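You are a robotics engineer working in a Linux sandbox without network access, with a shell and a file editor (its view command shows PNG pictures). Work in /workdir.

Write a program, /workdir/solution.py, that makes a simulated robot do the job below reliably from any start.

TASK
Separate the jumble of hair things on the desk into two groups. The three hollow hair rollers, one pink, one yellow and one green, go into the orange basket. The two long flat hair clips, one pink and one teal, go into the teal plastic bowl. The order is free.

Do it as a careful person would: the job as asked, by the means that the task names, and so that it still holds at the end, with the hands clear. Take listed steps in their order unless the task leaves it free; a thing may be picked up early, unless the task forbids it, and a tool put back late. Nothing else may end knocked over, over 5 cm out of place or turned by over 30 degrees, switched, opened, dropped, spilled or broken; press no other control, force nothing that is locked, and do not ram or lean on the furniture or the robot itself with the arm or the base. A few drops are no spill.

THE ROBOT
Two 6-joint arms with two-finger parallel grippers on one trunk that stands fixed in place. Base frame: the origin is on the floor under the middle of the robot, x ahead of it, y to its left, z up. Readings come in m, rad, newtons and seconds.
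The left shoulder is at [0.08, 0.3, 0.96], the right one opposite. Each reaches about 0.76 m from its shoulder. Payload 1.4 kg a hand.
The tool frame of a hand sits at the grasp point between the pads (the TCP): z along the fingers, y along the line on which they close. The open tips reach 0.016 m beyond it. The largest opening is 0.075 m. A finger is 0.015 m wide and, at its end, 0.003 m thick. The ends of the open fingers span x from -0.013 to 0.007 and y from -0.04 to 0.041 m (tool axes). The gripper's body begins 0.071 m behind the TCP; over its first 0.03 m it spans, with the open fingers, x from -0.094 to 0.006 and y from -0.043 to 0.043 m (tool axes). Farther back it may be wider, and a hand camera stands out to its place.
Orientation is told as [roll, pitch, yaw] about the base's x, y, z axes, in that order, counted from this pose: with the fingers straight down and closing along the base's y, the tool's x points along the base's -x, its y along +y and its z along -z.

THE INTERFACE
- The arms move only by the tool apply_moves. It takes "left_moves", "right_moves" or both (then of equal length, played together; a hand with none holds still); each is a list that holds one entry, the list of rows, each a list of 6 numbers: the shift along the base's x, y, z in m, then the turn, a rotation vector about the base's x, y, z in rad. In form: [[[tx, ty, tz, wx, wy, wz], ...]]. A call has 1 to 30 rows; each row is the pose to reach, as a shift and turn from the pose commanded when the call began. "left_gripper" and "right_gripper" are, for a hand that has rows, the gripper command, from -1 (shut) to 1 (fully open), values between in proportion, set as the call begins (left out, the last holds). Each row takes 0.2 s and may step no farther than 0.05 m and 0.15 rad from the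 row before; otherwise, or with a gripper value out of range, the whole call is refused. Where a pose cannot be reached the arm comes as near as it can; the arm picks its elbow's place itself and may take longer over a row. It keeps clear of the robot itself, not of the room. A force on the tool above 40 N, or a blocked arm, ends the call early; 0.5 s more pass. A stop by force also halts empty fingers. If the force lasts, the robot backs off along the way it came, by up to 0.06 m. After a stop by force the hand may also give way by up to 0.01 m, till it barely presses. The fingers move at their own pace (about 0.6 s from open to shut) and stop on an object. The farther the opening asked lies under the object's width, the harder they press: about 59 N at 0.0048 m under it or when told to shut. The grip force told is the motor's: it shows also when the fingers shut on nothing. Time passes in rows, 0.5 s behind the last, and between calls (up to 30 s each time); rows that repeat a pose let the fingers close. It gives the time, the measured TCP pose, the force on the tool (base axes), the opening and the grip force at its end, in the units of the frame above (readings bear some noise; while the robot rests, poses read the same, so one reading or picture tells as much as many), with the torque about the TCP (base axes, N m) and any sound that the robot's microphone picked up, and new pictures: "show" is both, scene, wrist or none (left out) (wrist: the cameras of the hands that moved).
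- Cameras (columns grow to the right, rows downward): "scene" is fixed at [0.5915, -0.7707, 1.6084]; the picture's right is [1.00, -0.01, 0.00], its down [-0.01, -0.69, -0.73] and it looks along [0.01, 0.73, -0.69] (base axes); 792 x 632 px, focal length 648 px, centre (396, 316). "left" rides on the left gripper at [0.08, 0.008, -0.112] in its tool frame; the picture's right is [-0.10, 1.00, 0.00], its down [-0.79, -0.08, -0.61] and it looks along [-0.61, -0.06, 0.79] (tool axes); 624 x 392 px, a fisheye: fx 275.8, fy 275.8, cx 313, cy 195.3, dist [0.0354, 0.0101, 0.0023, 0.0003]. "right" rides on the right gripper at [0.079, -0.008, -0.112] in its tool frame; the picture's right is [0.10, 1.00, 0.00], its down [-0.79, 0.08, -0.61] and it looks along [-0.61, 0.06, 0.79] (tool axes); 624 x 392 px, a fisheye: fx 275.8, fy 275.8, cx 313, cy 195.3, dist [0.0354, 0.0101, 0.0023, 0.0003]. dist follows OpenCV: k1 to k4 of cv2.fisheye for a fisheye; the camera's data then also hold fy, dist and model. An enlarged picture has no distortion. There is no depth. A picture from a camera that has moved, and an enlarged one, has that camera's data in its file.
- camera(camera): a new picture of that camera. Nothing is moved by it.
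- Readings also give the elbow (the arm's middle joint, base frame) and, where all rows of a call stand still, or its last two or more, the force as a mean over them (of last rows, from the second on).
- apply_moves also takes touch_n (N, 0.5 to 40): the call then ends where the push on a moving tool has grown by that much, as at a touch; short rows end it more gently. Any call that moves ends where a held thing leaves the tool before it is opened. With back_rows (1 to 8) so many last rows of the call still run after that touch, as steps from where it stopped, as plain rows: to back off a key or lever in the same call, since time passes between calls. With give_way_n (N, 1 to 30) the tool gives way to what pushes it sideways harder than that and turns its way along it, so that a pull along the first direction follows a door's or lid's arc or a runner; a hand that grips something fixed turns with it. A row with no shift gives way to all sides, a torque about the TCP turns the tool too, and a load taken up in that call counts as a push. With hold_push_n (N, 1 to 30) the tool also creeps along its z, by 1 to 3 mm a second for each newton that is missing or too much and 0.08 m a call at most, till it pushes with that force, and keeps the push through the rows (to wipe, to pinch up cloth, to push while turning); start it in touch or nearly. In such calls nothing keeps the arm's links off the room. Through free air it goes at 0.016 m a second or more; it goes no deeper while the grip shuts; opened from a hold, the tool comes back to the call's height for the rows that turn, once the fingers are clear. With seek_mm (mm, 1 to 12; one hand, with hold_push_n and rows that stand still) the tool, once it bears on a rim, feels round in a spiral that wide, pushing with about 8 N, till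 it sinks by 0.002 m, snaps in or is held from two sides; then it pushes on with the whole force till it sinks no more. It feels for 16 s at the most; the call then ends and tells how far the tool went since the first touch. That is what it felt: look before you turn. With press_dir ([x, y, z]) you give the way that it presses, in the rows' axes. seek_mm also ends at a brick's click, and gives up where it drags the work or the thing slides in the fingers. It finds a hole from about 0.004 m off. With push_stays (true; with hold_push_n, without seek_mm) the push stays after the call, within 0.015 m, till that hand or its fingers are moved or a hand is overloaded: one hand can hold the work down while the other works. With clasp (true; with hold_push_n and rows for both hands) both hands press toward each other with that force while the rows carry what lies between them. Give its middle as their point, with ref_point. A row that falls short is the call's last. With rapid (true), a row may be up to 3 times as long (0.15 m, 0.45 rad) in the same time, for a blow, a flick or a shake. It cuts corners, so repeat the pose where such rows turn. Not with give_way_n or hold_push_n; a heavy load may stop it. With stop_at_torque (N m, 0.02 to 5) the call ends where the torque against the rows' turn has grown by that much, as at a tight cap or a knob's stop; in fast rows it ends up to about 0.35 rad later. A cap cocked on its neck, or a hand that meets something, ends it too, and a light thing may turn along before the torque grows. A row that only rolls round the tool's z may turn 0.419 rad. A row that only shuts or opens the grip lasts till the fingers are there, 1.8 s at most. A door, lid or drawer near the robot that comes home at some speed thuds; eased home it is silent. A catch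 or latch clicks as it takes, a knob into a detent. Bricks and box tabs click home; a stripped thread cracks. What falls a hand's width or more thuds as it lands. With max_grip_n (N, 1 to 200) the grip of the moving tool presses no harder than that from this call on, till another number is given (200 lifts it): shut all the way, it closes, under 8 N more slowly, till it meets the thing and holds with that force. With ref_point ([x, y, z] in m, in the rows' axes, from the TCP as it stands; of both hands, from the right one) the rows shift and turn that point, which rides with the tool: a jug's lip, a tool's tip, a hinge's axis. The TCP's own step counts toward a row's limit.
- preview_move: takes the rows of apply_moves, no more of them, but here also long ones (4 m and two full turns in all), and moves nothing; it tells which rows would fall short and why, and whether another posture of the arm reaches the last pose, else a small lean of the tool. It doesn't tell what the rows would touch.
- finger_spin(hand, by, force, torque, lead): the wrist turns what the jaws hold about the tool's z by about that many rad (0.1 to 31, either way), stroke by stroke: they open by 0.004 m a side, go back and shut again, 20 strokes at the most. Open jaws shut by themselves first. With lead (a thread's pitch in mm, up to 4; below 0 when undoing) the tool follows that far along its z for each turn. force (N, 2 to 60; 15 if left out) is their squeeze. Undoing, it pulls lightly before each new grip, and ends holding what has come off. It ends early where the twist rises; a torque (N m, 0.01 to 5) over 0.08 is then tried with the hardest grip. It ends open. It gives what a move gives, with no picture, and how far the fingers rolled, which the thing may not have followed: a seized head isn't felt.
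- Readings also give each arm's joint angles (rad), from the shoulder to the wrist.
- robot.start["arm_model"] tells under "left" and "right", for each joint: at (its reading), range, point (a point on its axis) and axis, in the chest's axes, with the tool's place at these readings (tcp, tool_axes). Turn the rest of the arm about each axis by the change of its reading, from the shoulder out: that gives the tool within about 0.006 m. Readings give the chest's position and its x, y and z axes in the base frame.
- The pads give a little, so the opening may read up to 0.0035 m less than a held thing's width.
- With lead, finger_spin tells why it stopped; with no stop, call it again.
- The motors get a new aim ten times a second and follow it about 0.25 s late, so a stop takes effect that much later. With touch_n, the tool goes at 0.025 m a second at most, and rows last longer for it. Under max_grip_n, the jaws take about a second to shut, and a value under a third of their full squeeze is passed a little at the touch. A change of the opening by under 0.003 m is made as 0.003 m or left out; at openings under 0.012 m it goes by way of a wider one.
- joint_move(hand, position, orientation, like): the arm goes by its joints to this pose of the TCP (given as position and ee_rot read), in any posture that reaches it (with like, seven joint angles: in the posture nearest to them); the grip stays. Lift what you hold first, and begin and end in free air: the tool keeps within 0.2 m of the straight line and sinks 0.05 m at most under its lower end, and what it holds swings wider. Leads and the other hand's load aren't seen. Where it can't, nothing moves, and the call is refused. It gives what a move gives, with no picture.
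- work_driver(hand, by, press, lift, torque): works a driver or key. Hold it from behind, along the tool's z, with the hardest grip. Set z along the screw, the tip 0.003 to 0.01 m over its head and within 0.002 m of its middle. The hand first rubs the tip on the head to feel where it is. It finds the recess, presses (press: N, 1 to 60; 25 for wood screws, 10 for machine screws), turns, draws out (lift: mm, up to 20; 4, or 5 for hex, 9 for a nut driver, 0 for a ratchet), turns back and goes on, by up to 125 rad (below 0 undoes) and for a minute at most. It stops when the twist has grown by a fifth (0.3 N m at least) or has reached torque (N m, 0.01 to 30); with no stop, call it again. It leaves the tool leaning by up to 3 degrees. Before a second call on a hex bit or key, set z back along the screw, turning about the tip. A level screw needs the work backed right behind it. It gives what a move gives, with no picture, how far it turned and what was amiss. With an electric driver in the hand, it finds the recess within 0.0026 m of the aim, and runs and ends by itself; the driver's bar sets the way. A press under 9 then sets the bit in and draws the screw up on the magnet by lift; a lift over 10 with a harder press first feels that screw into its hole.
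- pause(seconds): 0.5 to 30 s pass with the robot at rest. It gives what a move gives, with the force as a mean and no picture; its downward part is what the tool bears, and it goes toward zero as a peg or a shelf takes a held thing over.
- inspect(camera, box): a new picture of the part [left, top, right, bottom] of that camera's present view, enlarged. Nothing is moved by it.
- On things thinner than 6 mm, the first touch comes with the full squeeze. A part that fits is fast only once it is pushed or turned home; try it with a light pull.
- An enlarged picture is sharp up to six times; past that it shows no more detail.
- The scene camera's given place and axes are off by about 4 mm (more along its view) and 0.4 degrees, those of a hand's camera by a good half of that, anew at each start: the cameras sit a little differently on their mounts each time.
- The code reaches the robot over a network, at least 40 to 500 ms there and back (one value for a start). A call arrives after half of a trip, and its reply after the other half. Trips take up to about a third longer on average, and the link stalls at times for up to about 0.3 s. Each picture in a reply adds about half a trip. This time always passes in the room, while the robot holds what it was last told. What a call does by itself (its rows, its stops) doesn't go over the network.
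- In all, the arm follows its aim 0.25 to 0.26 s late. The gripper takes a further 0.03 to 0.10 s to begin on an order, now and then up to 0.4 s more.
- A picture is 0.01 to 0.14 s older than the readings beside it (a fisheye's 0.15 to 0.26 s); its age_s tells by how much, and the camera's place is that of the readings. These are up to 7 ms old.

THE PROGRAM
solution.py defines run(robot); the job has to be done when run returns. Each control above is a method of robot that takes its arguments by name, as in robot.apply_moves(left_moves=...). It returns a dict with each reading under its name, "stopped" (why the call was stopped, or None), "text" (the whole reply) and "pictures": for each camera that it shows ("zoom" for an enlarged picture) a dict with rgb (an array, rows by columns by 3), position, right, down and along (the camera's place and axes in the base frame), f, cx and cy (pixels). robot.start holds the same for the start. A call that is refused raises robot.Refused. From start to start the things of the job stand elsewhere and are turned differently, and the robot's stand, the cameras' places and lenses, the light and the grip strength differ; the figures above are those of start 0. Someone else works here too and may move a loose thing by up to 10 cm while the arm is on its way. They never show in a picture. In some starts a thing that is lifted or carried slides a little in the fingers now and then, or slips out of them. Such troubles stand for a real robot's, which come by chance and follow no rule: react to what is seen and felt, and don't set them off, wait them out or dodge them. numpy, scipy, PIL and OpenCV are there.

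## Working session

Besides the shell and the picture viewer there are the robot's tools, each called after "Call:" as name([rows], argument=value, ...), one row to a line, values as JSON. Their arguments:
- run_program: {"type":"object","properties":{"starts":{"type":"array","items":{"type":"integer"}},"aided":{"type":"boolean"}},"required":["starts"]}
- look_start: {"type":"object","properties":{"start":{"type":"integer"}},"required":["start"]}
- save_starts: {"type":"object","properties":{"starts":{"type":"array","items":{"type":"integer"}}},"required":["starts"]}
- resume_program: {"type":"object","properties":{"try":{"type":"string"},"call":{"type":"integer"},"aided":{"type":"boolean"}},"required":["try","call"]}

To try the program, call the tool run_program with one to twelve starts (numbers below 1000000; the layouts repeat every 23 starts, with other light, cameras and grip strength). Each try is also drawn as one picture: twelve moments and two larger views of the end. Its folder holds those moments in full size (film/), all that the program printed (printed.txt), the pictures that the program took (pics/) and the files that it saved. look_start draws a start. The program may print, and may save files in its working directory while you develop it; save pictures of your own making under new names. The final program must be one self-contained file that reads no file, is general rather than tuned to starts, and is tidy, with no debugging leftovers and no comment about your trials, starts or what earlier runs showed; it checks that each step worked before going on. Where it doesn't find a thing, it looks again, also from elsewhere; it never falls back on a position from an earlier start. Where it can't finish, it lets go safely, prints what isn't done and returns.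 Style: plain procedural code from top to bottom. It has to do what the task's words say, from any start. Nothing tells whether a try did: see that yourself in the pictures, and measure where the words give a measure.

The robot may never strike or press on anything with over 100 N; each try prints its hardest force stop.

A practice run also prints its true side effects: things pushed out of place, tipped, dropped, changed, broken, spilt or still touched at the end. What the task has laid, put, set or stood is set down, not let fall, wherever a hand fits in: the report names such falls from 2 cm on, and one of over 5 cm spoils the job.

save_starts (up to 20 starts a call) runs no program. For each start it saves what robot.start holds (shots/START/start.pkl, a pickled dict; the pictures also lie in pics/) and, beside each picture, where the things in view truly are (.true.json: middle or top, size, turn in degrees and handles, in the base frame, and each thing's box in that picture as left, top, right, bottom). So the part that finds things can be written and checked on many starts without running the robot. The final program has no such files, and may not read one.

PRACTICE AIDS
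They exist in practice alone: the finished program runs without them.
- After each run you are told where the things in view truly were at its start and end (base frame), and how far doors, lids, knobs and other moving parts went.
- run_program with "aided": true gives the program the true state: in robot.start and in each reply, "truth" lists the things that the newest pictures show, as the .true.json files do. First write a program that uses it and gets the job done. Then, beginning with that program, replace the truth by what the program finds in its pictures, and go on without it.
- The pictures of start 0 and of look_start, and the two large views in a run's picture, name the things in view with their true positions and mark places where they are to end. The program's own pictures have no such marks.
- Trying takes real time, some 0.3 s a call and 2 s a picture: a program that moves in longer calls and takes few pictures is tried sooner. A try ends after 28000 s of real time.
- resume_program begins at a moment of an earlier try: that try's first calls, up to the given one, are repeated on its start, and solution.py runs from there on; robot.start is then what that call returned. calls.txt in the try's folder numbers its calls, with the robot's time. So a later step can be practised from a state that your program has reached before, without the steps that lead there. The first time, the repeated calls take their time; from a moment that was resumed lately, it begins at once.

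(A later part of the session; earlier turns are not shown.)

```bash
cd /workdir && cat src/c_plan.py
```

```text
# ---------------------------------------------------------------- planning

def beyond(excess):
    """Signed distance from a block, given how far points lie beyond it along each of its axes."""
    return np.sqrt(sum(np.maximum(e, 0) ** 2 for e in excess)) + np.minimum(np.maximum.reduce(excess), 0)


def distance_to(thing, points):
    """Distance of points, in a thing's own frame, from its surface."""
    x, y, z = points.T
    if thing["kind"] == "roller":
        return beyond([np.abs(x) - 0.0315, np.hypot(y, z) - thing["width"] / 2])
    distances = [beyond(list(np.maximum(block.min(0) - points, points - block.max(0)).T)) for block in thing["blocks"]]
    if thing["kind"] == "container":
        radius = np.hypot(x, y)
        for (r0, z0), (out, up) in zip(thing["wall"], np.diff(thing["wall"], axis=0)):
            share = np.clip(((radius - r0) * out + (z - z0) * up) / (out ** 2 + up ** 2), 0, 1)
            distances.append(np.sqrt((radius - r0 - share * out) ** 2 + (z - z0 - share * up) ** 2) - 0.002)
    return np.minimum.reduce(distances)


def obstacles_for(world, hand, skip=None):
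    """Shape, pose and leeway of what the hand has to keep off. What is already put away may be brushed."""
    other = HANDS[1 - HANDS.index(hand)]
    block = np.array([[-0.1, -0.05, -0.25], [0.11, 0.05, 0.016]])
    found = [(dict(kind="box", blocks=[block], corners=block), hand_pose(world, other), 0)]
    for name in known(world):
        thing = world["things"][name]
        if name != skip and thing["where"] != hand:
            found.append((thing, thing_pose(world, name), 0.002 if thing["where"] == "goal" else 0))
    return found


def clearance(obstacles, centres, radii):
    points = centres.reshape(-1, 3)
    room, square = points[:, 2] - DESK + 0.005, np.einsum("ij,ij->i", points, points)
    for thing, (position, rotation), leeway in obstacles:
        span = np.linalg.norm(thing["corners"], axis=1).max() + 0.06
        near = np.flatnonzero(square - 2 * points @ position < span ** 2 - position @ position)
        room[near] = np.minimum(room[near], distance_to(thing, (points[near] - position) @ rotation) + leeway)
    return room.reshape(centres.shape[:-1]) - radii


def risk(obstacles, balls, pose, doubt):
    """About 1 where balls at that pose touch something; it fades with the room they have, measured in doubts."""
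    room = clearance(obstacles, placed(balls[:, :3], *pose), balls[:, 3])
    depth = -room / (doubt + 0.025 * np.linalg.norm(balls[:, :3], axis=1))
    each = np.exp(np.minimum(depth, 0)) + 2 * np.maximum(depth, 0)
    return each.max(-1) + 0.05 * each.sum(-1)


def strain(arm, joints):
    """Cost of joints that are beyond their limits, or near the stretched arm."""
    over = np.maximum(arm["limits"][:, 0] - joints, joints - arm["limits"][:, 1])
    return 25 * np.maximum(over, 0).sum(-1) + 3 * np.maximum(over + 0.3, 0)[..., 2] ** 2


def approach_cost(world, hand, obstacles, gap, tcp, tool, back):
    """Cost of coming straight to tool poses, with the fingers that far apart, from an offset behind them."""
    arm = true_arm(world, hand)
    positions = tcp[:, None] + np.array([0, 0.2, 0.5, 1])[:, None] * back[:, None]
    rotations = np.repeat(tool[:, None], 4, axis=1)
    joints = inverse(arm, positions[:, ::3], rotations[:, ::3])
    short = np.linalg.norm(forward(arm, joints)[0] - positions[:, ::3], axis=-1)
    links = np.exp(-clearance(obstacles, *link_balls(arm, joints[:, 0])).min(-1) / 0.01)
    return ((strain(arm, joints) + 200 * short).max(1) + links + joints[:, 0, 4:] ** 2 @ [0.15, 0.02]
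            + risk(obstacles, hand_balls(gap), (positions, rotations), 0.002).max(1)
            + 15 * trespass(world, placed(HAND_BODY[:, :3], tcp, tool)))


def trespass(world, points):
    """How far low points stray from the area that the things and the robot span, to where unknown things may be."""
    spanned = [placed(world["things"][name]["corners"], *thing_pose(world, name)) for name in known(world)]
    spanned = np.vstack(spanned + [arm["base"] for arm in world["arms"].values()])
    sides = lathe([(1, 0)], 24)
    outside = (points @ sides.T - (spanned @ sides.T).max(0)).max(-1) - 0.02
    return np.maximum(np.minimum(outside, DESK + 0.2 - points[..., 2]), 0).max(-1)


def tool_and_back(guess, distance):
    """The tool's rotation for (heading, lean of the closing line, pitch, steepness), and the offset it comes from."""
    tool = Rotation.from_euler("ZXY", guess[:, :3] * [1, 1, -1]).as_matrix() @ FINGERS_DOWN
    back = guess[:, 3:4] * UP - (1 - guess[:, 3:4]) * tool[..., 2]
    return tool, distance * back / np.linalg.norm(back, axis=1, keepdims=True)


def grasp_poses(world, name, gap, guess):
    """Tool poses for a grip across a thing; the last parameters tell where along it, and how deep in the fingers."""
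    position, rotation = thing_pose(world, name)
    axis, guess = rotation[:, 0], guess.copy()
    if abs(axis[2]) < 0.7:
        facing = np.arctan2(axis[1], axis[0])
        guess[:, 0] = facing + np.pi * np.round((guess[:, 0] - facing) / np.pi)
    tool, back = tool_and_back(guess, 0.06)
    tcp = position + guess[:, 4:5] * axis + 0.002 * tool[..., 0] + guess[:, 5:6] * tool[..., 2]
    tips = np.array([(x, side * (gap / 2 + 0.002), z) for side in (-1, 1)
                     for x, z in ((0.005, 0.016), (-0.005, 0.016), (-0.013, 0.003))])
    too_low = np.maximum(DESK + 0.0006 - placed(tips, tcp, tool)[..., 2].min(1), 0)
    return tcp + back * (too_low / back[:, 2])[:, None], tool, back


def best_plan(world, poses, cost, least, greatest, earlier):
    """The cheapest parameters with their poses. An earlier plan is only touched up, as long as it stays good."""
    span, value = greatest - least + 1e-9, np.inf
    if earlier and np.all((earlier["guess"] >= least) & (earlier["guess"] <= greatest)):
        guess, value = minimise(world, lambda g: cost(g) + 300 * (((g - earlier["guess"]) / span) ** 2).sum(1),
                                earlier["guess"][None], span / 60, (least, greatest), rounds=5)
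    if not earlier or value > earlier["cost"] + 0.6:
        pool = world["random"].uniform(least, greatest, (2000, len(span)))
        guess, value = minimise(world, cost, pool, span / 10, (least, greatest), rounds=30, parents=48)
    tcp, tool, back = (part[0] for part in poses(guess[None]))
    return dict(cost=value, guess=guess, tcp=tcp, tool=tool, back=back)


def plan_grasp(world, hand, name, earlier=None):
    """The best grip on a thing with that hand, and the opening for it."""
    thing, (position, rotation) = world["things"][name], thing_pose(world, name)
    everything, others = obstacles_for(world, hand), obstacles_for(world, hand, skip=name)
    # Lean, pitch, steepness, place along the thing, depth: least, greatest, best, and the miss that costs 1.
    if rotation[2, 0] > 0.7:
        ranges = [(-0.3, 0.3, 0, 0.25), (-0.3, 1.3, 0.66, 0.9), (0.25, 1, 0.6, 2),
                  (0, 0.023, 0.017, 0.02), (-0.008, 0.006, 0.001, 0.014)]
    elif thing["kind"] == "roller":
        ranges = [(-1.1, 1.1, 0, 2), (-0.5, 1, 0.2, 1.2), (0.25, 1, 0.5, 2),
                  (-0.02, 0.02, 0, 0.025), (-0.008, 0.004, 0.001, 0.014)]
    else:
        ranges = [(-0.7, 0.7, 0, 0.45), (-0.5, 1, 0.05, 0.9), (0.25, 1, 0.5, 2),
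                  (-0.032, 0.041, 0.014, 0.042), (0, 0, 0, 1)]
    least, greatest, best, miss = np.array([(-np.pi, np.pi, 0, 20)] + ranges).T

    def poses(guess):
        return grasp_poses(world, name, gap, guess)

    def cost(guess):
        tcp, tool, back = poses(guess)
        between = np.array([(x, y, z) for x, z in PAD for y in np.linspace(-0.4 * gap, 0.4 * gap, 9)])
        pinched = clearance(others, placed(between, tcp, tool), 0.002).min(-1) < 0
        return (approach_cost(world, hand, everything, gap, tcp, tool, back) + (((guess - best) / miss) ** 2).sum(1)
                + risk(others, thing["balls"], (position + LIFT * back, rotation), 0.002) + 20 * pinched)

    plans, gaps = [], thing["width"] + np.array([0.016, 0.03] if thing["kind"] == "roller" else [0.014, 0.02])
    for gap in [earlier["gap"]] if earlier else gaps:
        plans.append(dict(best_plan(world, poses, cost, least, greatest, earlier), gap=gap))
    return min(plans, key=lambda plan: plan["cost"])


def release_poses(world, name, guess):
    """Tool poses that hold a thing in its container; the last parameters tell where, and how far from resting."""
    thing, (position, rotation) = world["things"][name], own_pose(world, name)
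    tool, back = tool_and_back(guess, 0.05)
    corners = placed(thing["corners"], guess[:, 4:] * [1, 1, -1], tool @ rotation)
    floor = np.interp(np.hypot(corners[..., 0], corners[..., 1]) + 0.001, *world["things"][thing["goal"]]["wall"].T)
    middle = np.c_[thing_pose(world, thing["goal"])[0][:2] + guess[:, 4:6], DESK + (floor - corners[..., 2]).max(1)]
    return middle - tool @ position, tool, back


def plan_release(world, hand, name, earlier=None):
    """The best way to set a held thing into its container: low, steady, and with room for the hand."""
    thing, (position, rotation) = world["things"][name], own_pose(world, name)
    everything, others = obstacles_for(world, hand), obstacles_for(world, hand, skip=thing["goal"])
    gap, span = thing["width"] + LET_GO, world["things"][thing["goal"]]["wall"][1, 0] - 0.012
    least, greatest = np.array([(-np.pi, np.pi), (-1.1, 1.1), (-0.6, 1.2), (0.3, 1),
                                (-span, span), (-span, span), (0.004, 0.03)]).T

    def poses(guess):
        return release_poses(world, name, guess)

    def cost(guess):
        tcp, tool, back = poses(guess)
        middle, axes = tcp + tool @ position, tool @ rotation
        fall = middle[:, 2] - DESK - thing["width"] / 2
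        if thing["kind"] == "roller":
            tilt = np.arccos(np.minimum(np.abs(axes[:, 2, 0]), 1))
            fall -= (0.0315 - thing["width"] / 2) * np.exp(-(tilt / 0.3) ** 4)
        on_the_way = [risk(everything, thing["balls"], (middle + share * back, axes), 0.002) for share in (0.5, 1)]
        return (30 * fall + (fall / 0.045) ** 4 + (guess[:, 6] / 0.025) ** 4
                + risk(others, thing["balls"], (middle, axes), 0.003) + np.maximum(*on_the_way)
                + approach_cost(world, hand, everything, gap, tcp, tool, back))

    return dict(best_plan(world, poses, cost, least, greatest, earlier), gap=gap)


def plan_path(world, hand, end):
    """Joints along a curve from where the arm is to the given ones that keeps off everything, and its worst risk."""
    arm, start, obstacles = true_arm(world, hand), true_joints(world, hand), obstacles_for(world, hand)
    balls, name = hand_balls(arm["gap"]), held_by(world, hand)
    if name:
        load = world["things"][name]["balls"]
        balls = np.vstack([balls, np.c_[placed(load[:, :3], *own_pose(world, name)), load[:, 3]]])

    def curve(bends, count):
        t = np.linspace(0, 1, count)[:, None]
        return start + t * (end - start) + 3 * t * (1 - t) * ((1 - t) * bends[..., None, :6] + t * bends[..., None, 6:])

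    def cost(bends):
        joints = curve(bends, 22)
        pose = forward(arm, joints)
        danger = risk(obstacles, balls, pose, 0.008) + strain(arm, joints)
        danger += np.exp(-clearance(obstacles, *link_balls(arm, joints)).min(-1) / 0.012)
        steps = np.linalg.norm(np.diff(pose[0], axis=1), axis=-1) + 0.002
        toll = 1.5 + 10 * (danger[:, 1:] + danger[:, :-1])
        return (steps * toll).sum(1) + danger.max(1) + 0.05 * (bends ** 2).sum(1)

    pool = world["random"].normal(size=(100, 12)) * world["random"].uniform(0, 0.25, (100, 1))
    pool[:, [1, 7]] -= world["random"].uniform(0, 0.5, (100, 2))
    path = curve(minimise(world, cost, pool, 0.12, rounds=14, parents=6)[0], 80)
    return path, risk(obstacles, balls, forward(arm, path[6:-6]), 0.002).max()
```

```bash
cd /workdir && cat src/d_act.py; df -h /workdir | tail -1; ls
```

```text
# ---------------------------------------------------------------- moving

def command(world, **arguments):
    """One call of apply_moves; true if it ran to its end."""
    try:
        reading = world["robot"].apply_moves(**arguments)
    except world["robot"].Refused:
        return False
    note_reading(world, reading)
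    return not reading["stopped"]


def rows_along(world, hand, path, count=None, pace=1.0):
    """Evenly spaced rows that take the tool from where it is read through a path of true joints."""
    arm = world["arms"][hand]
    joints = np.vstack([arm["joints"], path - errors(world, hand)[:6]])
    positions, rotations = forward(arm, joints)
    steps = np.maximum(np.linalg.norm(np.diff(positions, axis=0), axis=1) / 0.025,
                       np.linalg.norm(turn_between(rotations[:-1], rotations[1:]), axis=1) / 0.1)
    progress = np.r_[0, np.cumsum(steps + 1e-9)]
    stops = np.linspace(0, progress[-1], 1 + (count or min(int(progress[-1] / pace) + 1, 30)))[1:]
    position, rotation = forward(arm, np.column_stack([np.interp(stops, progress, angle) for angle in joints.T]))
    return [np.c_[position - positions[0], turn_between(rotations[0], rotation)].tolist()]


def follow(world, hand, path, pace=1.0):
    return command(world, **{hand + "_moves": rows_along(world, hand, path, pace=pace)})


def line_to(world, hand, position, rotation):
    start, turn = hand_pose(world, hand)
    share = np.linspace(0, 1, 13)[1:, None]
    return inverse(true_arm(world, hand), start + share * (position - start),
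                   turned(share * turn_between(turn, rotation)) @ turn)


def settle(world, hand, position, rotation, tolerance):
    """Go straight to a pose, and make up for what the soft joints fall short by. False if the tool met something."""
    for step in range(10):
        tcp, tool = hand_pose(world, hand)
        if step and position[2] < tcp[2] and world["arms"][hand]["force"][2] > 6:
            command(world, **{hand + "_moves": [[np.r_[tcp - position, 0, 0, 0].tolist()]]})
            return False
        miss = np.hypot(np.linalg.norm(tcp - position), 0.06 * np.linalg.norm(turn_between(tool, rotation)))
        if miss < tolerance + 0.0003 * step:
            return True
        if not follow(world, hand, line_to(world, hand, position, rotation), pace=0.5):
            return False
    return miss < tolerance + 0.006


def back_off(world, hand, offset):
    """Leave the work by an offset. The joints' friction swallows the first bit of any rise, so that bit comes first."""
    rows = [np.r_[0.013 * UP + share * offset, 0, 0, 0].tolist() for share in np.linspace(0, 1, 6)]
    command(world, **{hand + "_moves": [rows]})


def set_gap(world, hand, gap):
    command(world, **{hand + "_moves": STILL, hand + "_gripper": float(min(2 * gap / FULL_GAP - 1, 1))},
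            max_grip_n=GRIP_N)


def look(world, hands):
    """Look from the scene camera and from these hands, and again while something may still be moving."""
    for _ in range(3):
        reading = world["robot"].apply_moves(show="both", **{hand + "_moves": STILL for hand in hands})
        note_reading(world, reading)
        for hand in HANDS:
            name = held_by(world, hand)
            if name and not grips(world, hand, name):
                set_thing(world, name, None, thing_pose(world, name))
        before = {name: thing_pose(world, name)[0] for name in known(world)}
        found = [name for name in absorb(world, reading["pictures"]) if world["things"][name]["where"] == "desk"]
        if all(name in before and np.linalg.norm(thing_pose(world, name)[0] - before[name]) < 0.012 for name in found):
            return


def grips(world, hand, name, share=0.4):
    """Whether the fingers stand as far apart as that thing, or at least this share of its width, would keep them."""
    width = world["things"][name]["width"]
    return share * width < world["arms"][hand]["gap"] < width + 0.009


def approach(world, hand, name, planner):
    """Bring a hand to just before the planner's pose, looking and revising after each leg. Gives the plan, or None."""
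    thing, plan, close, setbacks = world["things"][name], None, False, 0
    where = thing["where"]
    for _ in range(16):
        if thing["where"] != where or setbacks > 2:
            break
        earlier, plan = plan, planner(world, hand, name, plan)
        if plan["cost"] > HOPELESS:
            break
        if earlier and np.linalg.norm(plan["tcp"] - earlier["tcp"]) > 0.03:  # the aim may be moving with the hand
            setbacks += 0.75
        (position, rotation), tcp, tool, back = hand_pose(world, hand), plan["tcp"], plan["tool"], plan["back"]
        off = (np.linalg.norm(position - tcp - np.clip((position - tcp) @ back / (back @ back), 0, 1.3) * back)
               + 0.07 * np.linalg.norm(turn_between(rotation, tool)))
        if close and off < 0.014:
            return plan
        if close:
            back_off(world, hand, 0.5 * way_out)
        if abs(plan["gap"] - world["arms"][hand]["gap"]) > 0.004 and where == "desk":
            set_gap(world, hand, plan["gap"])
        close, way_out = off < 0.018 and not close, back
        if close and not settle(world, hand, tcp + 0.4 * back, tool, 0.004):
            back_off(world, hand, 0.5 * back)
            close, plan, setbacks = False, None, setbacks + 1.25
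            thing["tries"] += 1
        elif not close:
            setbacks += not go_one_leg(world, hand, tcp + back, tool)
        look(world, [hand])
    if close:
        back_off(world, hand, 0.5 * way_out)
    return None


def go_one_leg(world, hand, position, rotation):
    """Go the first stretch of a clear path to a pose. False if there is none, or if the arm was stopped."""
    arm = true_arm(world, hand)
    path, danger = plan_path(world, hand, inverse(arm, position, rotation))
    way = np.cumsum(np.linalg.norm(np.diff(forward(arm, path)[0], axis=0), axis=1))
    return danger < 2 and follow(world, hand, path[1:][way <= way[-1] / (way[-1] // 0.14 + 1)])


def lookout(hand, x, y, z, tilt):
    """A pose high above the desk from which a hand's camera sees its side of it."""
    return np.array([x, y if hand == "left" else -y, z]), turned([0, -tilt, 0]) @ FINGERS_DOWN


def raise_hands(world):
    """Both hands go up from where they start, and only then forward to their lookouts."""
    moves = {}
    for hand in HANDS:
        above = line_to(world, hand, *lookout(hand, hand_pose(world, hand)[0][0], LOOKOUTS[0][1], 1.03, 0.2))
        path = np.vstack([above, inverse(true_arm(world, hand), *lookout(hand, *LOOKOUTS[0]))])
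        moves[hand + "_moves"] = rows_along(world, hand, path, count=18)
    command(world, **moves)


def withdraw(world, hand, spot=LOOKOUTS[0]):
    """Take a hand to a lookout, unless it is there."""
    position, rotation = lookout(hand, *spot)
    if np.linalg.norm(hand_pose(world, hand)[0] - position) > 0.05:
        follow(world, hand, plan_path(world, hand, inverse(true_arm(world, hand), position, rotation))[0])


# ---------------------------------------------------------------- the job

def take_in_hand(world, hand, name):
    """Believe a thing held: shutting has centred it between the pads and turned it along them."""
    (position, rotation), (tcp, tool) = thing_pose(world, name), hand_pose(world, hand)
    position, rotation = (position - tcp) @ tool, tool.T @ rotation
    if world["things"][name]["kind"] == "clip":
        face = rotation[:, 1 + np.abs(rotation[1, 1:]).argmax()]
        square = np.cross(face, [0, np.sign(face[1]), 0])
    else:
        square = np.cross(rotation[:, 0], rotation[:, 0] * [1, 0, 1])
    set_thing(world, name, hand, (position * [1, 0, 1], turned(square) @ rotation))


def pick(world, hand, name):
    """Grip a thing and lift it a little. Gives the grip's plan if the thing is held."""
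    thing = world["things"][name]
    thing["tries"] += 1
    plan = approach(world, hand, name, plan_grasp)
    if not plan:
        return None
    settle(world, hand, plan["tcp"], plan["tool"], 0.0015 if thing["kind"] == "clip" else 0.003)
    set_gap(world, hand, 0)
    thing["handled"] = True
    if grips(world, hand, name, 0.82 if thing["kind"] == "roller" else 0.4):
        take_in_hand(world, hand, name)
        back_off(world, hand, LIFT * plan["back"])
    else:
        set_gap(world, hand, plan["gap"])
        back_off(world, hand, plan["back"])
    look(world, [hand])
    return plan if thing["where"] == hand else None


def come_to_rest(world, name, where):
    """Believe a thing let go: a roller ends on its foot if it was near upright, and otherwise on its side."""
    thing, (position, rotation) = world["things"][name], thing_pose(world, name)
    if thing["kind"] == "roller":
        axis = rotation[:, 0] * np.sign(rotation[2, 0])
        rotation = turned(np.arctan2(axis[1], axis[0]) * UP) @ thing["rests"][int(axis[2] < 0.93)]
        position = position + 0.03 * (rotation[:, 0] - axis)
        position[2] = DESK + 0.003 - (thing["corners"] @ rotation[2]).min()
    else:
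        position = position - 0.005 * UP
    set_thing(world, name, where, (position, rotation))


def place(world, hand, name, grasp):
    """Set a held thing into its container and back off; if that fails, it goes back to where it was taken."""
    plan, where = approach(world, hand, name, plan_release), "goal"
    if not plan and held_by(world, hand):
        approach(world, hand, name, lambda *_: grasp)
        plan, where = grasp, None
    if held_by(world, hand):
        settle(world, hand, plan["tcp"], plan["tool"], 0.003)
        come_to_rest(world, name, where)
        set_gap(world, hand, world["things"][name]["width"] + LET_GO)
        back_off(world, hand, plan["back"])


def next_grasp(world):
    """The easiest grip on any thing that is still to be put away: the hand and the thing."""
    things, choices = world["things"], []
    for name, thing in things.items():
        if thing["goal"] and thing["where"] == "desk" and things[thing["goal"]]["where"] and thing["tries"] < 6:
            ends = np.array([thing_pose(world, name)[0], thing_pose(world, thing["goal"])[0]])
            hand = min(HANDS, key=lambda h: np.linalg.norm(ends - world["arms"][h]["base"], axis=1).max())
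            cost = min(plan_grasp(world, hand, name)["cost"], 5) + 0.5 * alike(world, name, thing["goal"])
            choices.append((thing["kind"] == "clip", cost, hand, name))
    return min(choices)[2:] if choices else None


def missing(world):
    return [name for name, thing in world["things"].items() if thing["kind"] != "box" and not thing["where"]]


def undone(world):
    return [name for name, thing in world["things"].items() if thing["goal"] and thing["where"] != "goal"]


def survey(world):
    """Look over the desk with both hands raised, from one lookout after the other while anything is missing."""
    for spot in LOOKOUTS:
        for hand in HANDS:
            withdraw(world, hand, spot)
        for name in undone(world):  # three cameras together may overrule what was seen before
            world["things"][name]["best_score"] = 0
        look(world, HANDS)
        if not missing(world):
            break
    return missing(world)


def run(robot):
    world = new_world(robot)
    absorb(world, {"scene": robot.start["pictures"]["scene"]})
    raise_hands(world)
    lost = survey(world)
    for _ in range(3):
        for _ in range(20):
            choice = next_grasp(world)
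            if not choice:
                break
            hand, name = choice
            withdraw(world, HANDS[1 - HANDS.index(hand)])
            grasp = pick(world, hand, name)
            if grasp:
                place(world, hand, name, grasp)
            if name in undone(world) or set(missing(world)) - set(lost):
                lost = survey(world)
        lost = survey(world)
        if not undone(world):
            break
    for name in undone(world):
        print(f"Not done, as far as can be seen: the {name} is not in the {world['things'][name]['goal']}.")
/dev/vda        252G  6.9G   75G   9% /
build.sh
dev
pics
runs
shots
solution.py
src
start0
```

Call:
run_program(starts=[108,102,392,333,325,319,310,384,371,30,318,211], aided=true)

```text
start 108: the program ran to its end; ended at 382 s after 127 calls; force stops 0; side effects: none; picture: runs/020_start108/film.png
truly, at the start (base frame, m): hair roller middle [0.623, 0.226, 0.874], turned -97.0 degrees; roller basket middle [0.641, 0.031, 0.897], turned -94.0 degrees; hair roller middle [0.682, 0.275, 0.874], turned -87.0 degrees; hair roller middle [0.687, 0.2, 0.874], turned 128.0 degrees; sectioning clip middle [0.549, -0.183, 0.847], turned -92.0 degrees; tint bowl middle [0.571, -0.321, 0.872], turned -94.0 degrees; sectioning clip middle [0.566, -0.146, 0.847], turned -92.0 degrees; sectioning clip jaw middle [0.549, -0.189, 0.854], turned to -0.0 degrees (shut 0.0, open 24.0); sectioning clip jaw middle [0.565, -0.153, 0.854], turned to -0.0 degrees (shut 0.0, open 24.0); second station desk right drawer middle [0.597, -0.303, 0.735], slid to 0.0 (shut 0.0, open 0.25); hair ties box middle [0.611, -0.468, 0.863], turned -94.0 degrees; hair oil bottle middle [0.546, -0.543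, 0.908], turned -94.0 degrees; second station desk left drawer middle [0.627, 0.12, 0.735], slid to 0.0 (shut 0.0, open 0.25); samples box middle [0.769, -0.286, 0.914], turned -94.0 degrees; hair gel bottle middle [0.707, -0.525, 0.898], turned -94.0 degrees; samples box middle [0.774, -0.22, 0.914], turned -94.0 degrees
truly, at the end (base frame, m): hair roller middle [0.643, 0.1, 0.878], turned -82.0 degrees; roller basket middle [0.641, 0.031, 0.897], turned -94.0 degrees; hair roller middle [0.585, 0.052, 0.878], turned -113.0 degrees; hair roller middle [0.621, -0.004, 0.861], turned 131.0 degrees; sectioning clip middle [0.574, -0.304, 0.863], turned -141.0 degrees; tint bowl middle [0.571, -0.321, 0.872], turned -94.0 degrees; sectioning clip middle [0.583, -0.313, 0.868], turned 40.0 degrees; sectioning clip jaw middle [0.568, -0.309, 0.867], turned to -0.0 degrees (shut 0.0, open 24.0); sectioning clip jaw middle [0.586, -0.31, 0.876], turned to -0.0 degrees (shut 0.0, open 24.0); hair ties box middle [0.611, -0.468, 0.863], turned -94.0 degrees; hair oil bottle middle [0.546, -0.543, 0.908], turned -94.0 degrees; samples box middle [0.769, -0.286, 0.914], turned -94.0 degrees; samples box middle [0.774, -0.22, 0.914], turned -94.0 degrees; second station desk right drawer middle [0.597, -0.303, 0.735], slid to 0.0 (shut 0.0, open 0.25); hair pins box middle [0.787, 0.322, 0.928], turned -86.0 degrees; samples box middle [0.779, -0.155, 0.914], turned -94.0 degrees
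truly, parts that move: sectioning clip jaw turns from 0 (shut) to 24 (open) degrees: -0 at the start, -0 to -0 on the way, -0 at the end; sectioning clip jaw turns from 0 (shut) to 24 (open) degrees: -0 at the start, -0 to -0 on the way, -0 at the end; second station desk right drawer slides from 0 (shut) to 250 (open) mm: 0 at the start, 0 to 0 on the way, 0 at the end; second station desk left drawer slides from 0 (shut) to 250 (open) mm: 0 at the start, 0 to 0 on the way, 0 at the end; sectioning clip jaw turns from 0 (shut) to 24 (open) degrees: -0 at the start, -0 to -0 on the way, -0 at the end; sectioning clip jaw turns from 0 (shut) to 24 (open) degrees: -0 at the start, -0 to -0 on the way, -0 at the end; sectioning clip jaw turns from 0 (shut) to 24 (open) degrees: -0 at the start, -0 to -0 on the way, -0 at the end; sectioning clip jaw turns from 0 (shut) to 24 (open) degrees: -0 at the start, -0 to -0 on the way, -0 at the end

start 102: the program ran to its end; ended at 341 s after 133 calls; force stops 0; side effects: none; picture: runs/020_start102/film.png
truly, at the start (base frame, m): hair roller middle [0.503, 0.274, 0.874], turned 177.0 degrees; roller basket middle [0.607, -0.042, 0.897], turned -94.0 degrees; hair roller middle [0.561, 0.331, 0.874], turned 142.0 degrees; hair roller middle [0.648, 0.201, 0.874], turned 54.0 degrees; sectioning clip middle [0.516, -0.257, 0.847], turned -91.0 degrees; tint bowl middle [0.54, -0.394, 0.872], turned -94.0 degrees; sectioning clip middle [0.532, -0.22, 0.847], turned -92.0 degrees; sectioning clip jaw middle [0.516, -0.264, 0.854], turned to -0.0 degrees (shut 0.0, open 24.0); sectioning clip jaw middle [0.532, -0.227, 0.854], turned to -0.0 degrees (shut 0.0, open 24.0); second station desk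 right drawer middle [0.565, -0.377, 0.735], slid to 0.0 (shut 0.0, open 0.25); hair ties box middle [0.581, -0.541, 0.863], turned -94.0 degrees; hair oil bottle middle [0.516, -0.617, 0.908], turned -94.0 degrees; samples box middle [0.741, -0.293, 0.914], turned -94.0 degrees; samples box middle [0.737, -0.359, 0.914], turned -94.0 degrees; sample box middle [0.743, -0.261, 0.893], turned -94.0 degrees; balayage board middle [0.577, 0.623, 1.057], turned -32.0 degrees
truly, at the end (base frame, m): hair roller middle [0.553, -0.034, 0.878], turned 167.0 degrees; roller basket middle [0.607, -0.042, 0.897], turned -94.0 degrees; hair roller middle [0.6, 0.017, 0.878], turned 98.0 degrees; hair roller middle [0.566, -0.095, 0.878], turned 48.0 degrees; sectioning clip middle [0.541, -0.375, 0.862], turned 74.0 degrees; tint bowl middle [0.54, -0.393, 0.872], turned -94.0 degrees; sectioning clip middle [0.533, -0.39, 0.87], turned -41.0 degrees; sectioning clip jaw middle [0.543, -0.37, 0.87], turned to -0.0 degrees (shut 0.0, open 24.0); sectioning clip jaw middle [0.534, -0.396, 0.877], turned to -0.0 degrees (shut 0.0, open 24.0); samples box middle [0.741, -0.293, 0.914], turned -94.0 degrees; samples box middle [0.737, -0.359, 0.914], turned -94.0 degrees; samples box middle [0.746, -0.227, 0.914], turned -94.0 degrees; hair pins box middle [0.75, 0.25, 0.928], turned -86.0 degrees; sample box middle [0.743, -0.261, 0.893], turned -94.0 degrees; samples box middle [0.75, -0.161, 0.914], turned -94.0 degrees; balayage board middle [0.577, 0.623, 1.057], turned -32.0 degrees
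truly, parts that move: sectioning clip jaw turns from 0 (shut) to 24 (open) degrees: -0 at the start, -0 to -0 on the way, -0 at the end; sectioning clip jaw turns from 0 (shut) to 24 (open) degrees: -0 at the start, -0 to -0 on the way, -0 at the end; second station desk right drawer slides from 0 (shut) to 250 (open) mm: 0 at the start, 0 to 0 on the way, 0 at the end; second station desk left drawer slides from 0 (shut) to 250 (open) mm: 0 at the start, 0 to 0 on the way, 0 at the end; sectioning clip jaw turns from 0 (shut) to 24 (open) degrees: -0 at the start, -0 to -0 on the way, -0 at the end; sectioning clip jaw turns from 0 (shut) to 24 (open) degrees: 0 at the start, 0 to 0 on the way, -0 at the end; sectioning clip jaw turns from 0 (shut) to 24 (open) degrees: 0 at the start, 0 to 0 on the way, 0 at the end; sectioning clip jaw turns from 0 (shut) to 24 (open) degrees: 0 at the start, 0 to 0 on the way, 0 at the end

start 392: the program ran to its end; ended at 322 s after 128 calls; force stops 0; side effects: none; picture: runs/020_start392/film.png
truly, at the start (base frame, m): hair roller middle [0.51, 0.267, 0.874], turned 165.0 degrees; roller basket middle [0.609, -0.011, 0.897], turned -95.0 degrees; hair roller middle [0.574, 0.267, 0.874], turned 131.0 degrees; hair roller middle [0.644, 0.248, 0.874], turned 93.0 degrees; sectioning clip middle [0.513, -0.224, 0.847], turned -93.0 degrees; tint bowl middle [0.597, -0.348, 0.872], turned -96.0 degrees; sectioning clip middle [0.53, -0.187, 0.847], turned -93.0 degrees; sectioning clip jaw middle [0.513, -0.23, 0.854], turned to -0.0 degrees (shut 0.0, open 24.0); sectioning clip jaw middle [0.53, -0.194, 0.854], turned to -0.0 degrees (shut 0.0, open 24.0); second station desk right drawer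 middle [0.559, -0.345, 0.735], slid to 0.0 (shut 0.0, open 0.25); hair ties box middle [0.571, -0.509, 0.863], turned -95.0 degrees; hair oil bottle middle [0.504, -0.584, 0.908], turned -95.0 degrees; samples box middle [0.732, -0.331, 0.914], turned -95.0 degrees; samples box middle [0.738, -0.265, 0.914], turned -95.0 degrees; sample box middle [0.74, -0.233, 0.893], turned -95.0 degrees; samples box middle [0.743, -0.199, 0.914], turned -95.0 degrees
truly, at the end (base frame, m): hair roller middle [0.556, 0.011, 0.878], turned 146.0 degrees; roller basket middle [0.609, -0.011, 0.897], turned -95.0 degrees; hair roller middle [0.564, -0.053, 0.878], turned 136.0 degrees; hair roller middle [0.606, 0.054, 0.878], turned 49.0 degrees; sectioning clip middle [0.6, -0.329, 0.863], turned 89.0 degrees; tint bowl middle [0.597, -0.347, 0.872], turned -96.0 degrees; sectioning clip middle [0.59, -0.344, 0.87], turned -54.0 degrees; sectioning clip jaw middle [0.595, -0.346, 0.877], turned to -0.0 degrees (shut 0.0, open 24.0); sectioning clip jaw middle [0.603, -0.324, 0.87], turned to -0.0 degrees (shut 0.0, open 24.0); samples box middle [0.732, -0.331, 0.914], turned -95.0 degrees; samples box middle [0.738, -0.265, 0.914], turned -95.0 degrees; hair ties box middle [0.571, -0.509, 0.863], turned -95.0 degrees; samples box middle [0.743, -0.199, 0.914], turned -95.0 degrees; sample box middle [0.74, -0.233, 0.893], turned -95.0 degrees; hair pins box middle [0.759, 0.277, 0.928], turned -87.0 degrees; hair oil bottle middle [0.504, -0.584, 0.908], turned -95.0 degrees
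truly, parts that move: sectioning clip jaw turns from 0 (shut) to 24 (open) degrees: -0 at the start, -0 to -0 on the way, -0 at the end; sectioning clip jaw turns from 0 (shut) to 24 (open) degrees: -0 at the start, -0 to -0 on the way, -0 at the end; second station desk right drawer slides from 0 (shut) to 250 (open) mm: 0 at the start, 0 to 0 on the way, 0 at the end; second station desk left drawer slides from 0 (shut) to 250 (open) mm: 0 at the start, 0 to 0 on the way, 0 at the end; sectioning clip jaw turns from 0 (shut) to 24 (open) degrees: -0 at the start, -0 to -0 on the way, -0 at the end; sectioning clip jaw turns from 0 (shut) to 24 (open) degrees: -0 at the start, -0 to -0 on the way, -0 at the end; sectioning clip jaw turns from 0 (shut) to 24 (open) degrees: -0 at the start, -0 to -0 on the way, -0 at the end; sectioning clip jaw turns from 0 (shut) to 24 (open) degrees: -0 at the start, -0 to -0 on the way, -0 at the end

start 333: the program ran to its end; ended at 331 s after 124 calls; force stops 0; side effects: none; picture: runs/020_start333/film.png
truly, at the start (base frame, m): hair roller middle [0.553, 0.134, 0.874], turned -100.0 degrees; roller basket middle [0.584, -0.063, 0.897], turned -94.0 degrees; hair roller middle [0.498, 0.241, 0.874], turned -78.0 degrees; hair roller middle [0.668, 0.304, 0.874], turned -17.0 degrees; sectioning clip middle [0.492, -0.278, 0.847], turned -92.0 degrees; tint bowl middle [0.515, -0.415, 0.872], turned -94.0 degrees; sectioning clip middle [0.509, -0.241, 0.847], turned -92.0 degrees; sectioning clip jaw middle [0.492, -0.284, 0.854], turned to -0.0 degrees (shut 0.0, open 24.0); sectioning clip jaw middle [0.508, -0.247, 0.854], turned to -0.0 degrees (shut 0.0, open 24.0); second station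 desk right drawer middle [0.541, -0.398, 0.735], slid to 0.0 (shut 0.0, open 0.25); hair ties box middle [0.555, -0.562, 0.863], turned -94.0 degrees; samples box middle [0.717, -0.315, 0.914], turned -94.0 degrees; sample box middle [0.72, -0.283, 0.893], turned -94.0 degrees; samples box middle [0.713, -0.381, 0.914], turned -94.0 degrees; samples box middle [0.722, -0.249, 0.914], turned -94.0 degrees; hair pins box middle [0.73, 0.227, 0.928], turned -86.0 degrees
truly, at the end (base frame, m): hair roller middle [0.6, -0.004, 0.878], turned -109.0 degrees; roller basket middle [0.584, -0.063, 0.897], turned -94.0 degrees; hair roller middle [0.537, -0.036, 0.878], turned -100.0 degrees; hair roller middle [0.527, -0.101, 0.878], turned -34.0 degrees; sectioning clip middle [0.516, -0.397, 0.863], turned 91.0 degrees; tint bowl middle [0.514, -0.415, 0.872], turned -94.0 degrees; sectioning clip middle [0.506, -0.413, 0.87], turned -49.0 degrees; sectioning clip jaw middle [0.517, -0.391, 0.87], turned to -0.0 degrees (shut 0.0, open 24.0); sectioning clip jaw middle [0.508, -0.417, 0.879], turned to -0.0 degrees (shut 0.0, open 24.0); hair pins box middle [0.73, 0.227, 0.928], turned -86.0 degrees; samples box middle [0.717, -0.315, 0.914], turned -94.0 degrees; samples box middle [0.722, -0.249, 0.914], turned -94.0 degrees; balayage board middle [0.559, 0.602, 1.057], turned -32.0 degrees; samples box middle [0.713, -0.381, 0.914], turned -94.0 degrees; samples box middle [0.726, -0.183, 0.914], turned -94.0 degrees; sample box middle [0.72, -0.283, 0.893], turned -94.0 degrees
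truly, parts that move: sectioning clip jaw turns from 0 (shut) to 24 (open) degrees: -0 at the start, -0 to -0 on the way, -0 at the end; sectioning clip jaw turns from 0 (shut) to 24 (open) degrees: -0 at the start, -0 to -0 on the way, -0 at the end; second station desk right drawer slides from 0 (shut) to 250 (open) mm: 0 at the start, 0 to 0 on the way, 0 at the end; second station desk left drawer slides from 0 (shut) to 250 (open) mm: 0 at the start, 0 to 0 on the way, 0 at the end; sectioning clip jaw turns from 0 (shut) to 24 (open) degrees: 0 at the start, 0 to 0 on the way, 0 at the end; sectioning clip jaw turns from 0 (shut) to 24 (open) degrees: 0 at the start, 0 to 0 on the way, 0 at the end; sectioning clip jaw turns from 0 (shut) to 24 (open) degrees: -0 at the start, -0 to -0 on the way, -0 at the end; sectioning clip jaw turns from 0 (shut) to 24 (open) degrees: -0 at the start, -0 to -0 on the way, -0 at the end

start 325: the program ran to its end; ended at 331 s after 127 calls; force stops 0; side effects: none; picture: runs/020_start325/film.png
truly, at the start (base frame, m): hair roller middle [0.61, 0.164, 0.874], turned 175.0 degrees; roller basket middle [0.604, -0.009, 0.897], turned -88.0 degrees; hair roller middle [0.584, 0.26, 0.874], turned -168.0 degrees; hair roller middle [0.513, 0.373, 0.874], turned -114.0 degrees; sectioning clip middle [0.534, -0.231, 0.847], turned -86.0 degrees; tint bowl middle [0.571, -0.366, 0.872], turned -88.0 degrees; sectioning clip middle [0.547, -0.193, 0.847], turned -86.0 degrees; sectioning clip jaw middle [0.535, -0.238, 0.854], turned to -0.0 degrees (shut 0.0, open 24.0); sectioning clip jaw middle [0.547, -0.199, 0.854], turned to -0.0 degrees (shut 0.0, open 24.0); second station desk right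 drawer middle [0.595, -0.346, 0.735], slid to 0.0 (shut 0.0, open 0.25); hair ties box middle [0.626, -0.508, 0.863], turned -88.0 degrees; hair pins box middle [0.719, 0.295, 0.928], turned -80.0 degrees; second station desk left drawer middle [0.581, 0.078, 0.735], slid to 0.0 (shut 0.0, open 0.25); hair oil bottle middle [0.568, -0.59, 0.908], turned -88.0 degrees; samples box middle [0.764, -0.311, 0.914], turned -88.0 degrees; samples box middle [0.762, -0.246, 0.914], turned -88.0 degrees
truly, at the end (base frame, m): hair roller middle [0.601, 0.054, 0.878], turned -175.0 degrees; roller basket middle [0.604, -0.009, 0.897], turned -88.0 degrees; hair roller middle [0.553, 0.014, 0.878], turned 171.0 degrees; hair roller middle [0.556, -0.058, 0.878], turned -125.0 degrees; sectioning clip middle [0.572, -0.348, 0.863], turned -139.0 degrees; tint bowl middle [0.572, -0.366, 0.872], turned -88.0 degrees; sectioning clip middle [0.582, -0.357, 0.867], turned 39.0 degrees; sectioning clip jaw middle [0.566, -0.353, 0.867], turned to -0.0 degrees (shut 0.0, open 24.0); sectioning clip jaw middle [0.584, -0.353, 0.875], turned to -0.0 degrees (shut 0.0, open 24.0); hair pins box middle [0.719, 0.295, 0.928], turned -80.0 degrees; samples box middle [0.762, -0.246, 0.914], turned -88.0 degrees; samples box middle [0.764, -0.311, 0.914], turned -88.0 degrees; samples box middle [0.76, -0.18, 0.914], turned -88.0 degrees; hair ties box middle [0.626, -0.508, 0.863], turned -88.0 degrees; sample box middle [0.761, -0.214, 0.893], turned -88.0 degrees; balayage board middle [0.512, 0.65, 1.057], turned -26.0 degrees
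truly, parts that move: sectioning clip jaw turns from 0 (shut) to 24 (open) degrees: -0 at the start, -0 to -0 on the way, -0 at the end; sectioning clip jaw turns from 0 (shut) to 24 (open) degrees: -0 at the start, -0 to -0 on the way, -0 at the end; second station desk right drawer slides from 0 (shut) to 250 (open) mm: 0 at the start, 0 to 0 on the way, 0 at the end; second station desk left drawer slides from 0 (shut) to 250 (open) mm: 0 at the start, 0 to 0 on the way, 0 at the end; sectioning clip jaw turns from 0 (shut) to 24 (open) degrees: 0.1 at the start, 0.1 to 0.1 on the way, 0.1 at the end; sectioning clip jaw turns from 0 (shut) to 24 (open) degrees: 0.1 at the start, 0.1 to 0.1 on the way, 0.1 at the end; sectioning clip jaw turns from 0 (shut) to 24 (open) degrees: 0.1 at the start, 0.1 to 0.1 on the way, 0.1 at the end; sectioning clip jaw turns from 0 (shut) to 24 (open) degrees: 0 at the start, 0 to 0 on the way, 0 at the end

start 319: the program ran to its end; ended at 376 s after 125 calls; force stops 0; side effects: none; picture: runs/020_start319/film.png
truly, at the start (base frame, m): hair roller middle [0.503, 0.209, 0.874], turned 119.0 degrees; roller basket middle [0.615, -0.008, 0.897], turned -87.0 degrees; hair roller middle [0.515, 0.277, 0.874], turned 11.0 degrees; hair roller middle [0.579, 0.314, 0.874], turned -47.0 degrees; sectioning clip middle [0.548, -0.232, 0.847], turned -85.0 degrees; tint bowl middle [0.587, -0.366, 0.872], turned -87.0 degrees; sectioning clip middle [0.561, -0.194, 0.847], turned -85.0 degrees; sectioning clip jaw middle [0.549, -0.239, 0.854], turned to -0.0 degrees (shut 0.0, open 24.0); sectioning clip jaw middle [0.561, -0.2, 0.854], turned to -0.0 degrees (shut 0.0, open 24.0); second station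 desk right drawer middle [0.61, -0.346, 0.735], slid to 0.0 (shut 0.0, open 0.25); hair ties box middle [0.644, -0.508, 0.863], turned -87.0 degrees; second station desk left drawer middle [0.59, 0.077, 0.735], slid to 0.0 (shut 0.0, open 0.25); hair pins box middle [0.726, 0.297, 0.928], turned -79.0 degrees; hair oil bottle middle [0.588, -0.59, 0.908], turned -87.0 degrees; balayage board middle [0.513, 0.649, 1.057], turned -25.0 degrees; samples box middle [0.779, -0.309, 0.914], turned -87.0 degrees
truly, at the end (base frame, m): hair roller middle [0.561, 0.005, 0.878], turned 76.0 degrees; roller basket middle [0.615, -0.008, 0.897], turned -87.0 degrees; hair roller middle [0.611, 0.056, 0.878], turned -33.0 degrees; hair roller middle [0.573, -0.061, 0.878], turned -61.0 degrees; sectioning clip middle [0.658, -0.279, 0.863], turned 83.0 degrees; tint bowl middle [0.655, -0.297, 0.872], turned -87.0 degrees; sectioning clip middle [0.644, -0.285, 0.866], turned -82.0 degrees; sectioning clip jaw middle [0.644, -0.289, 0.874], turned to -0.0 degrees (shut 0.0, open 24.0); sectioning clip jaw middle [0.659, -0.274, 0.871], turned to -0.0 degrees (shut 0.0, open 24.0); hair pins box middle [0.726, 0.297, 0.928], turned -79.0 degrees; samples box middle [0.776, -0.243, 0.914], turned -87.0 degrees; samples box middle [0.779, -0.309, 0.914], turned -87.0 degrees; hair ties box middle [0.644, -0.508, 0.863], turned -87.0 degrees; samples box middle [0.773, -0.177, 0.914], turned -87.0 degrees; balayage board middle [0.513, 0.649, 1.057], turned -25.0 degrees; second station desk right drawer middle [0.61, -0.346, 0.735], slid to 0.0 (shut 0.0, open 0.25)
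truly, parts that move: sectioning clip jaw turns from 0 (shut) to 24 (open) degrees: -0 at the start, -0 to -0 on the way, -0 at the end; sectioning clip jaw turns from 0 (shut) to 24 (open) degrees: -0 at the start, -0 to -0 on the way, -0 at the end; second station desk right drawer slides from 0 (shut) to 250 (open) mm: 0 at the start, 0 to 0 on the way, 0 at the end; second station desk left drawer slides from 0 (shut) to 250 (open) mm: 0 at the start, 0 to 0 on the way, 0 at the end; sectioning clip jaw turns from 0 (shut) to 24 (open) degrees: -0 at the start, -0 to -0 on the way, -0 at the end; sectioning clip jaw turns from 0 (shut) to 24 (open) degrees: -0 at the start, -0 to -0 on the way, -0 at the end; sectioning clip jaw turns from 0 (shut) to 24 (open) degrees: -0 at the start, -0 to -0 on the way, -0 at the end; sectioning clip jaw turns from 0 (shut) to 24 (open) degrees: -0 at the start, -0 to -0 on the way, -0 at the end

start 310: the program ran to its end; ended at 359 s after 121 calls; force stops 0; side effects: none; picture: runs/020_start310/film.png
truly, at the start (base frame, m): hair roller middle [0.553, 0.134, 0.874], turned -100.0 degrees; roller basket middle [0.584, -0.063, 0.897], turned -94.0 degrees; hair roller middle [0.498, 0.241, 0.874], turned -78.0 degrees; hair roller middle [0.668, 0.304, 0.874], turned -17.0 degrees; sectioning clip middle [0.492, -0.278, 0.847], turned -92.0 degrees; tint bowl middle [0.515, -0.415, 0.872], turned -94.0 degrees; sectioning clip middle [0.509, -0.241, 0.847], turned -92.0 degrees; sectioning clip jaw middle [0.492, -0.284, 0.854], turned to -0.0 degrees (shut 0.0, open 24.0); sectioning clip jaw middle [0.508, -0.247, 0.854], turned to -0.0 degrees (shut 0.0, open 24.0); second station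 desk right drawer middle [0.541, -0.398, 0.735], slid to 0.0 (shut 0.0, open 0.25); hair ties box middle [0.555, -0.562, 0.863], turned -94.0 degrees; samples box middle [0.717, -0.315, 0.914], turned -94.0 degrees; sample box middle [0.72, -0.283, 0.893], turned -94.0 degrees; samples box middle [0.713, -0.381, 0.914], turned -94.0 degrees; samples box middle [0.722, -0.249, 0.914], turned -94.0 degrees; hair pins box middle [0.73, 0.227, 0.928], turned -86.0 degrees
truly, at the end (base frame, m): hair roller middle [0.538, -0.106, 0.878], turned -55.0 degrees; roller basket middle [0.585, -0.063, 0.897], turned -94.0 degrees; hair roller middle [0.542, -0.031, 0.878], turned -104.0 degrees; hair roller middle [0.595, 0.005, 0.878], turned -81.0 degrees; sectioning clip middle [0.598, -0.35, 0.863], turned 58.0 degrees; tint bowl middle [0.595, -0.368, 0.872], turned -93.0 degrees; sectioning clip middle [0.58, -0.355, 0.869], turned -96.0 degrees; sectioning clip jaw middle [0.58, -0.359, 0.877], turned to -0.0 degrees (shut 0.0, open 24.0); sectioning clip jaw middle [0.599, -0.345, 0.87], turned to -0.0 degrees (shut 0.0, open 24.0); hair pins box middle [0.73, 0.227, 0.928], turned -86.0 degrees; samples box middle [0.717, -0.315, 0.914], turned -94.0 degrees; samples box middle [0.722, -0.249, 0.914], turned -94.0 degrees; samples box middle [0.713, -0.381, 0.914], turned -94.0 degrees; sample box middle [0.72, -0.283, 0.893], turned -94.0 degrees; samples box middle [0.726, -0.183, 0.914], turned -94.0 degrees; balayage board middle [0.559, 0.602, 1.057], turned -32.0 degrees
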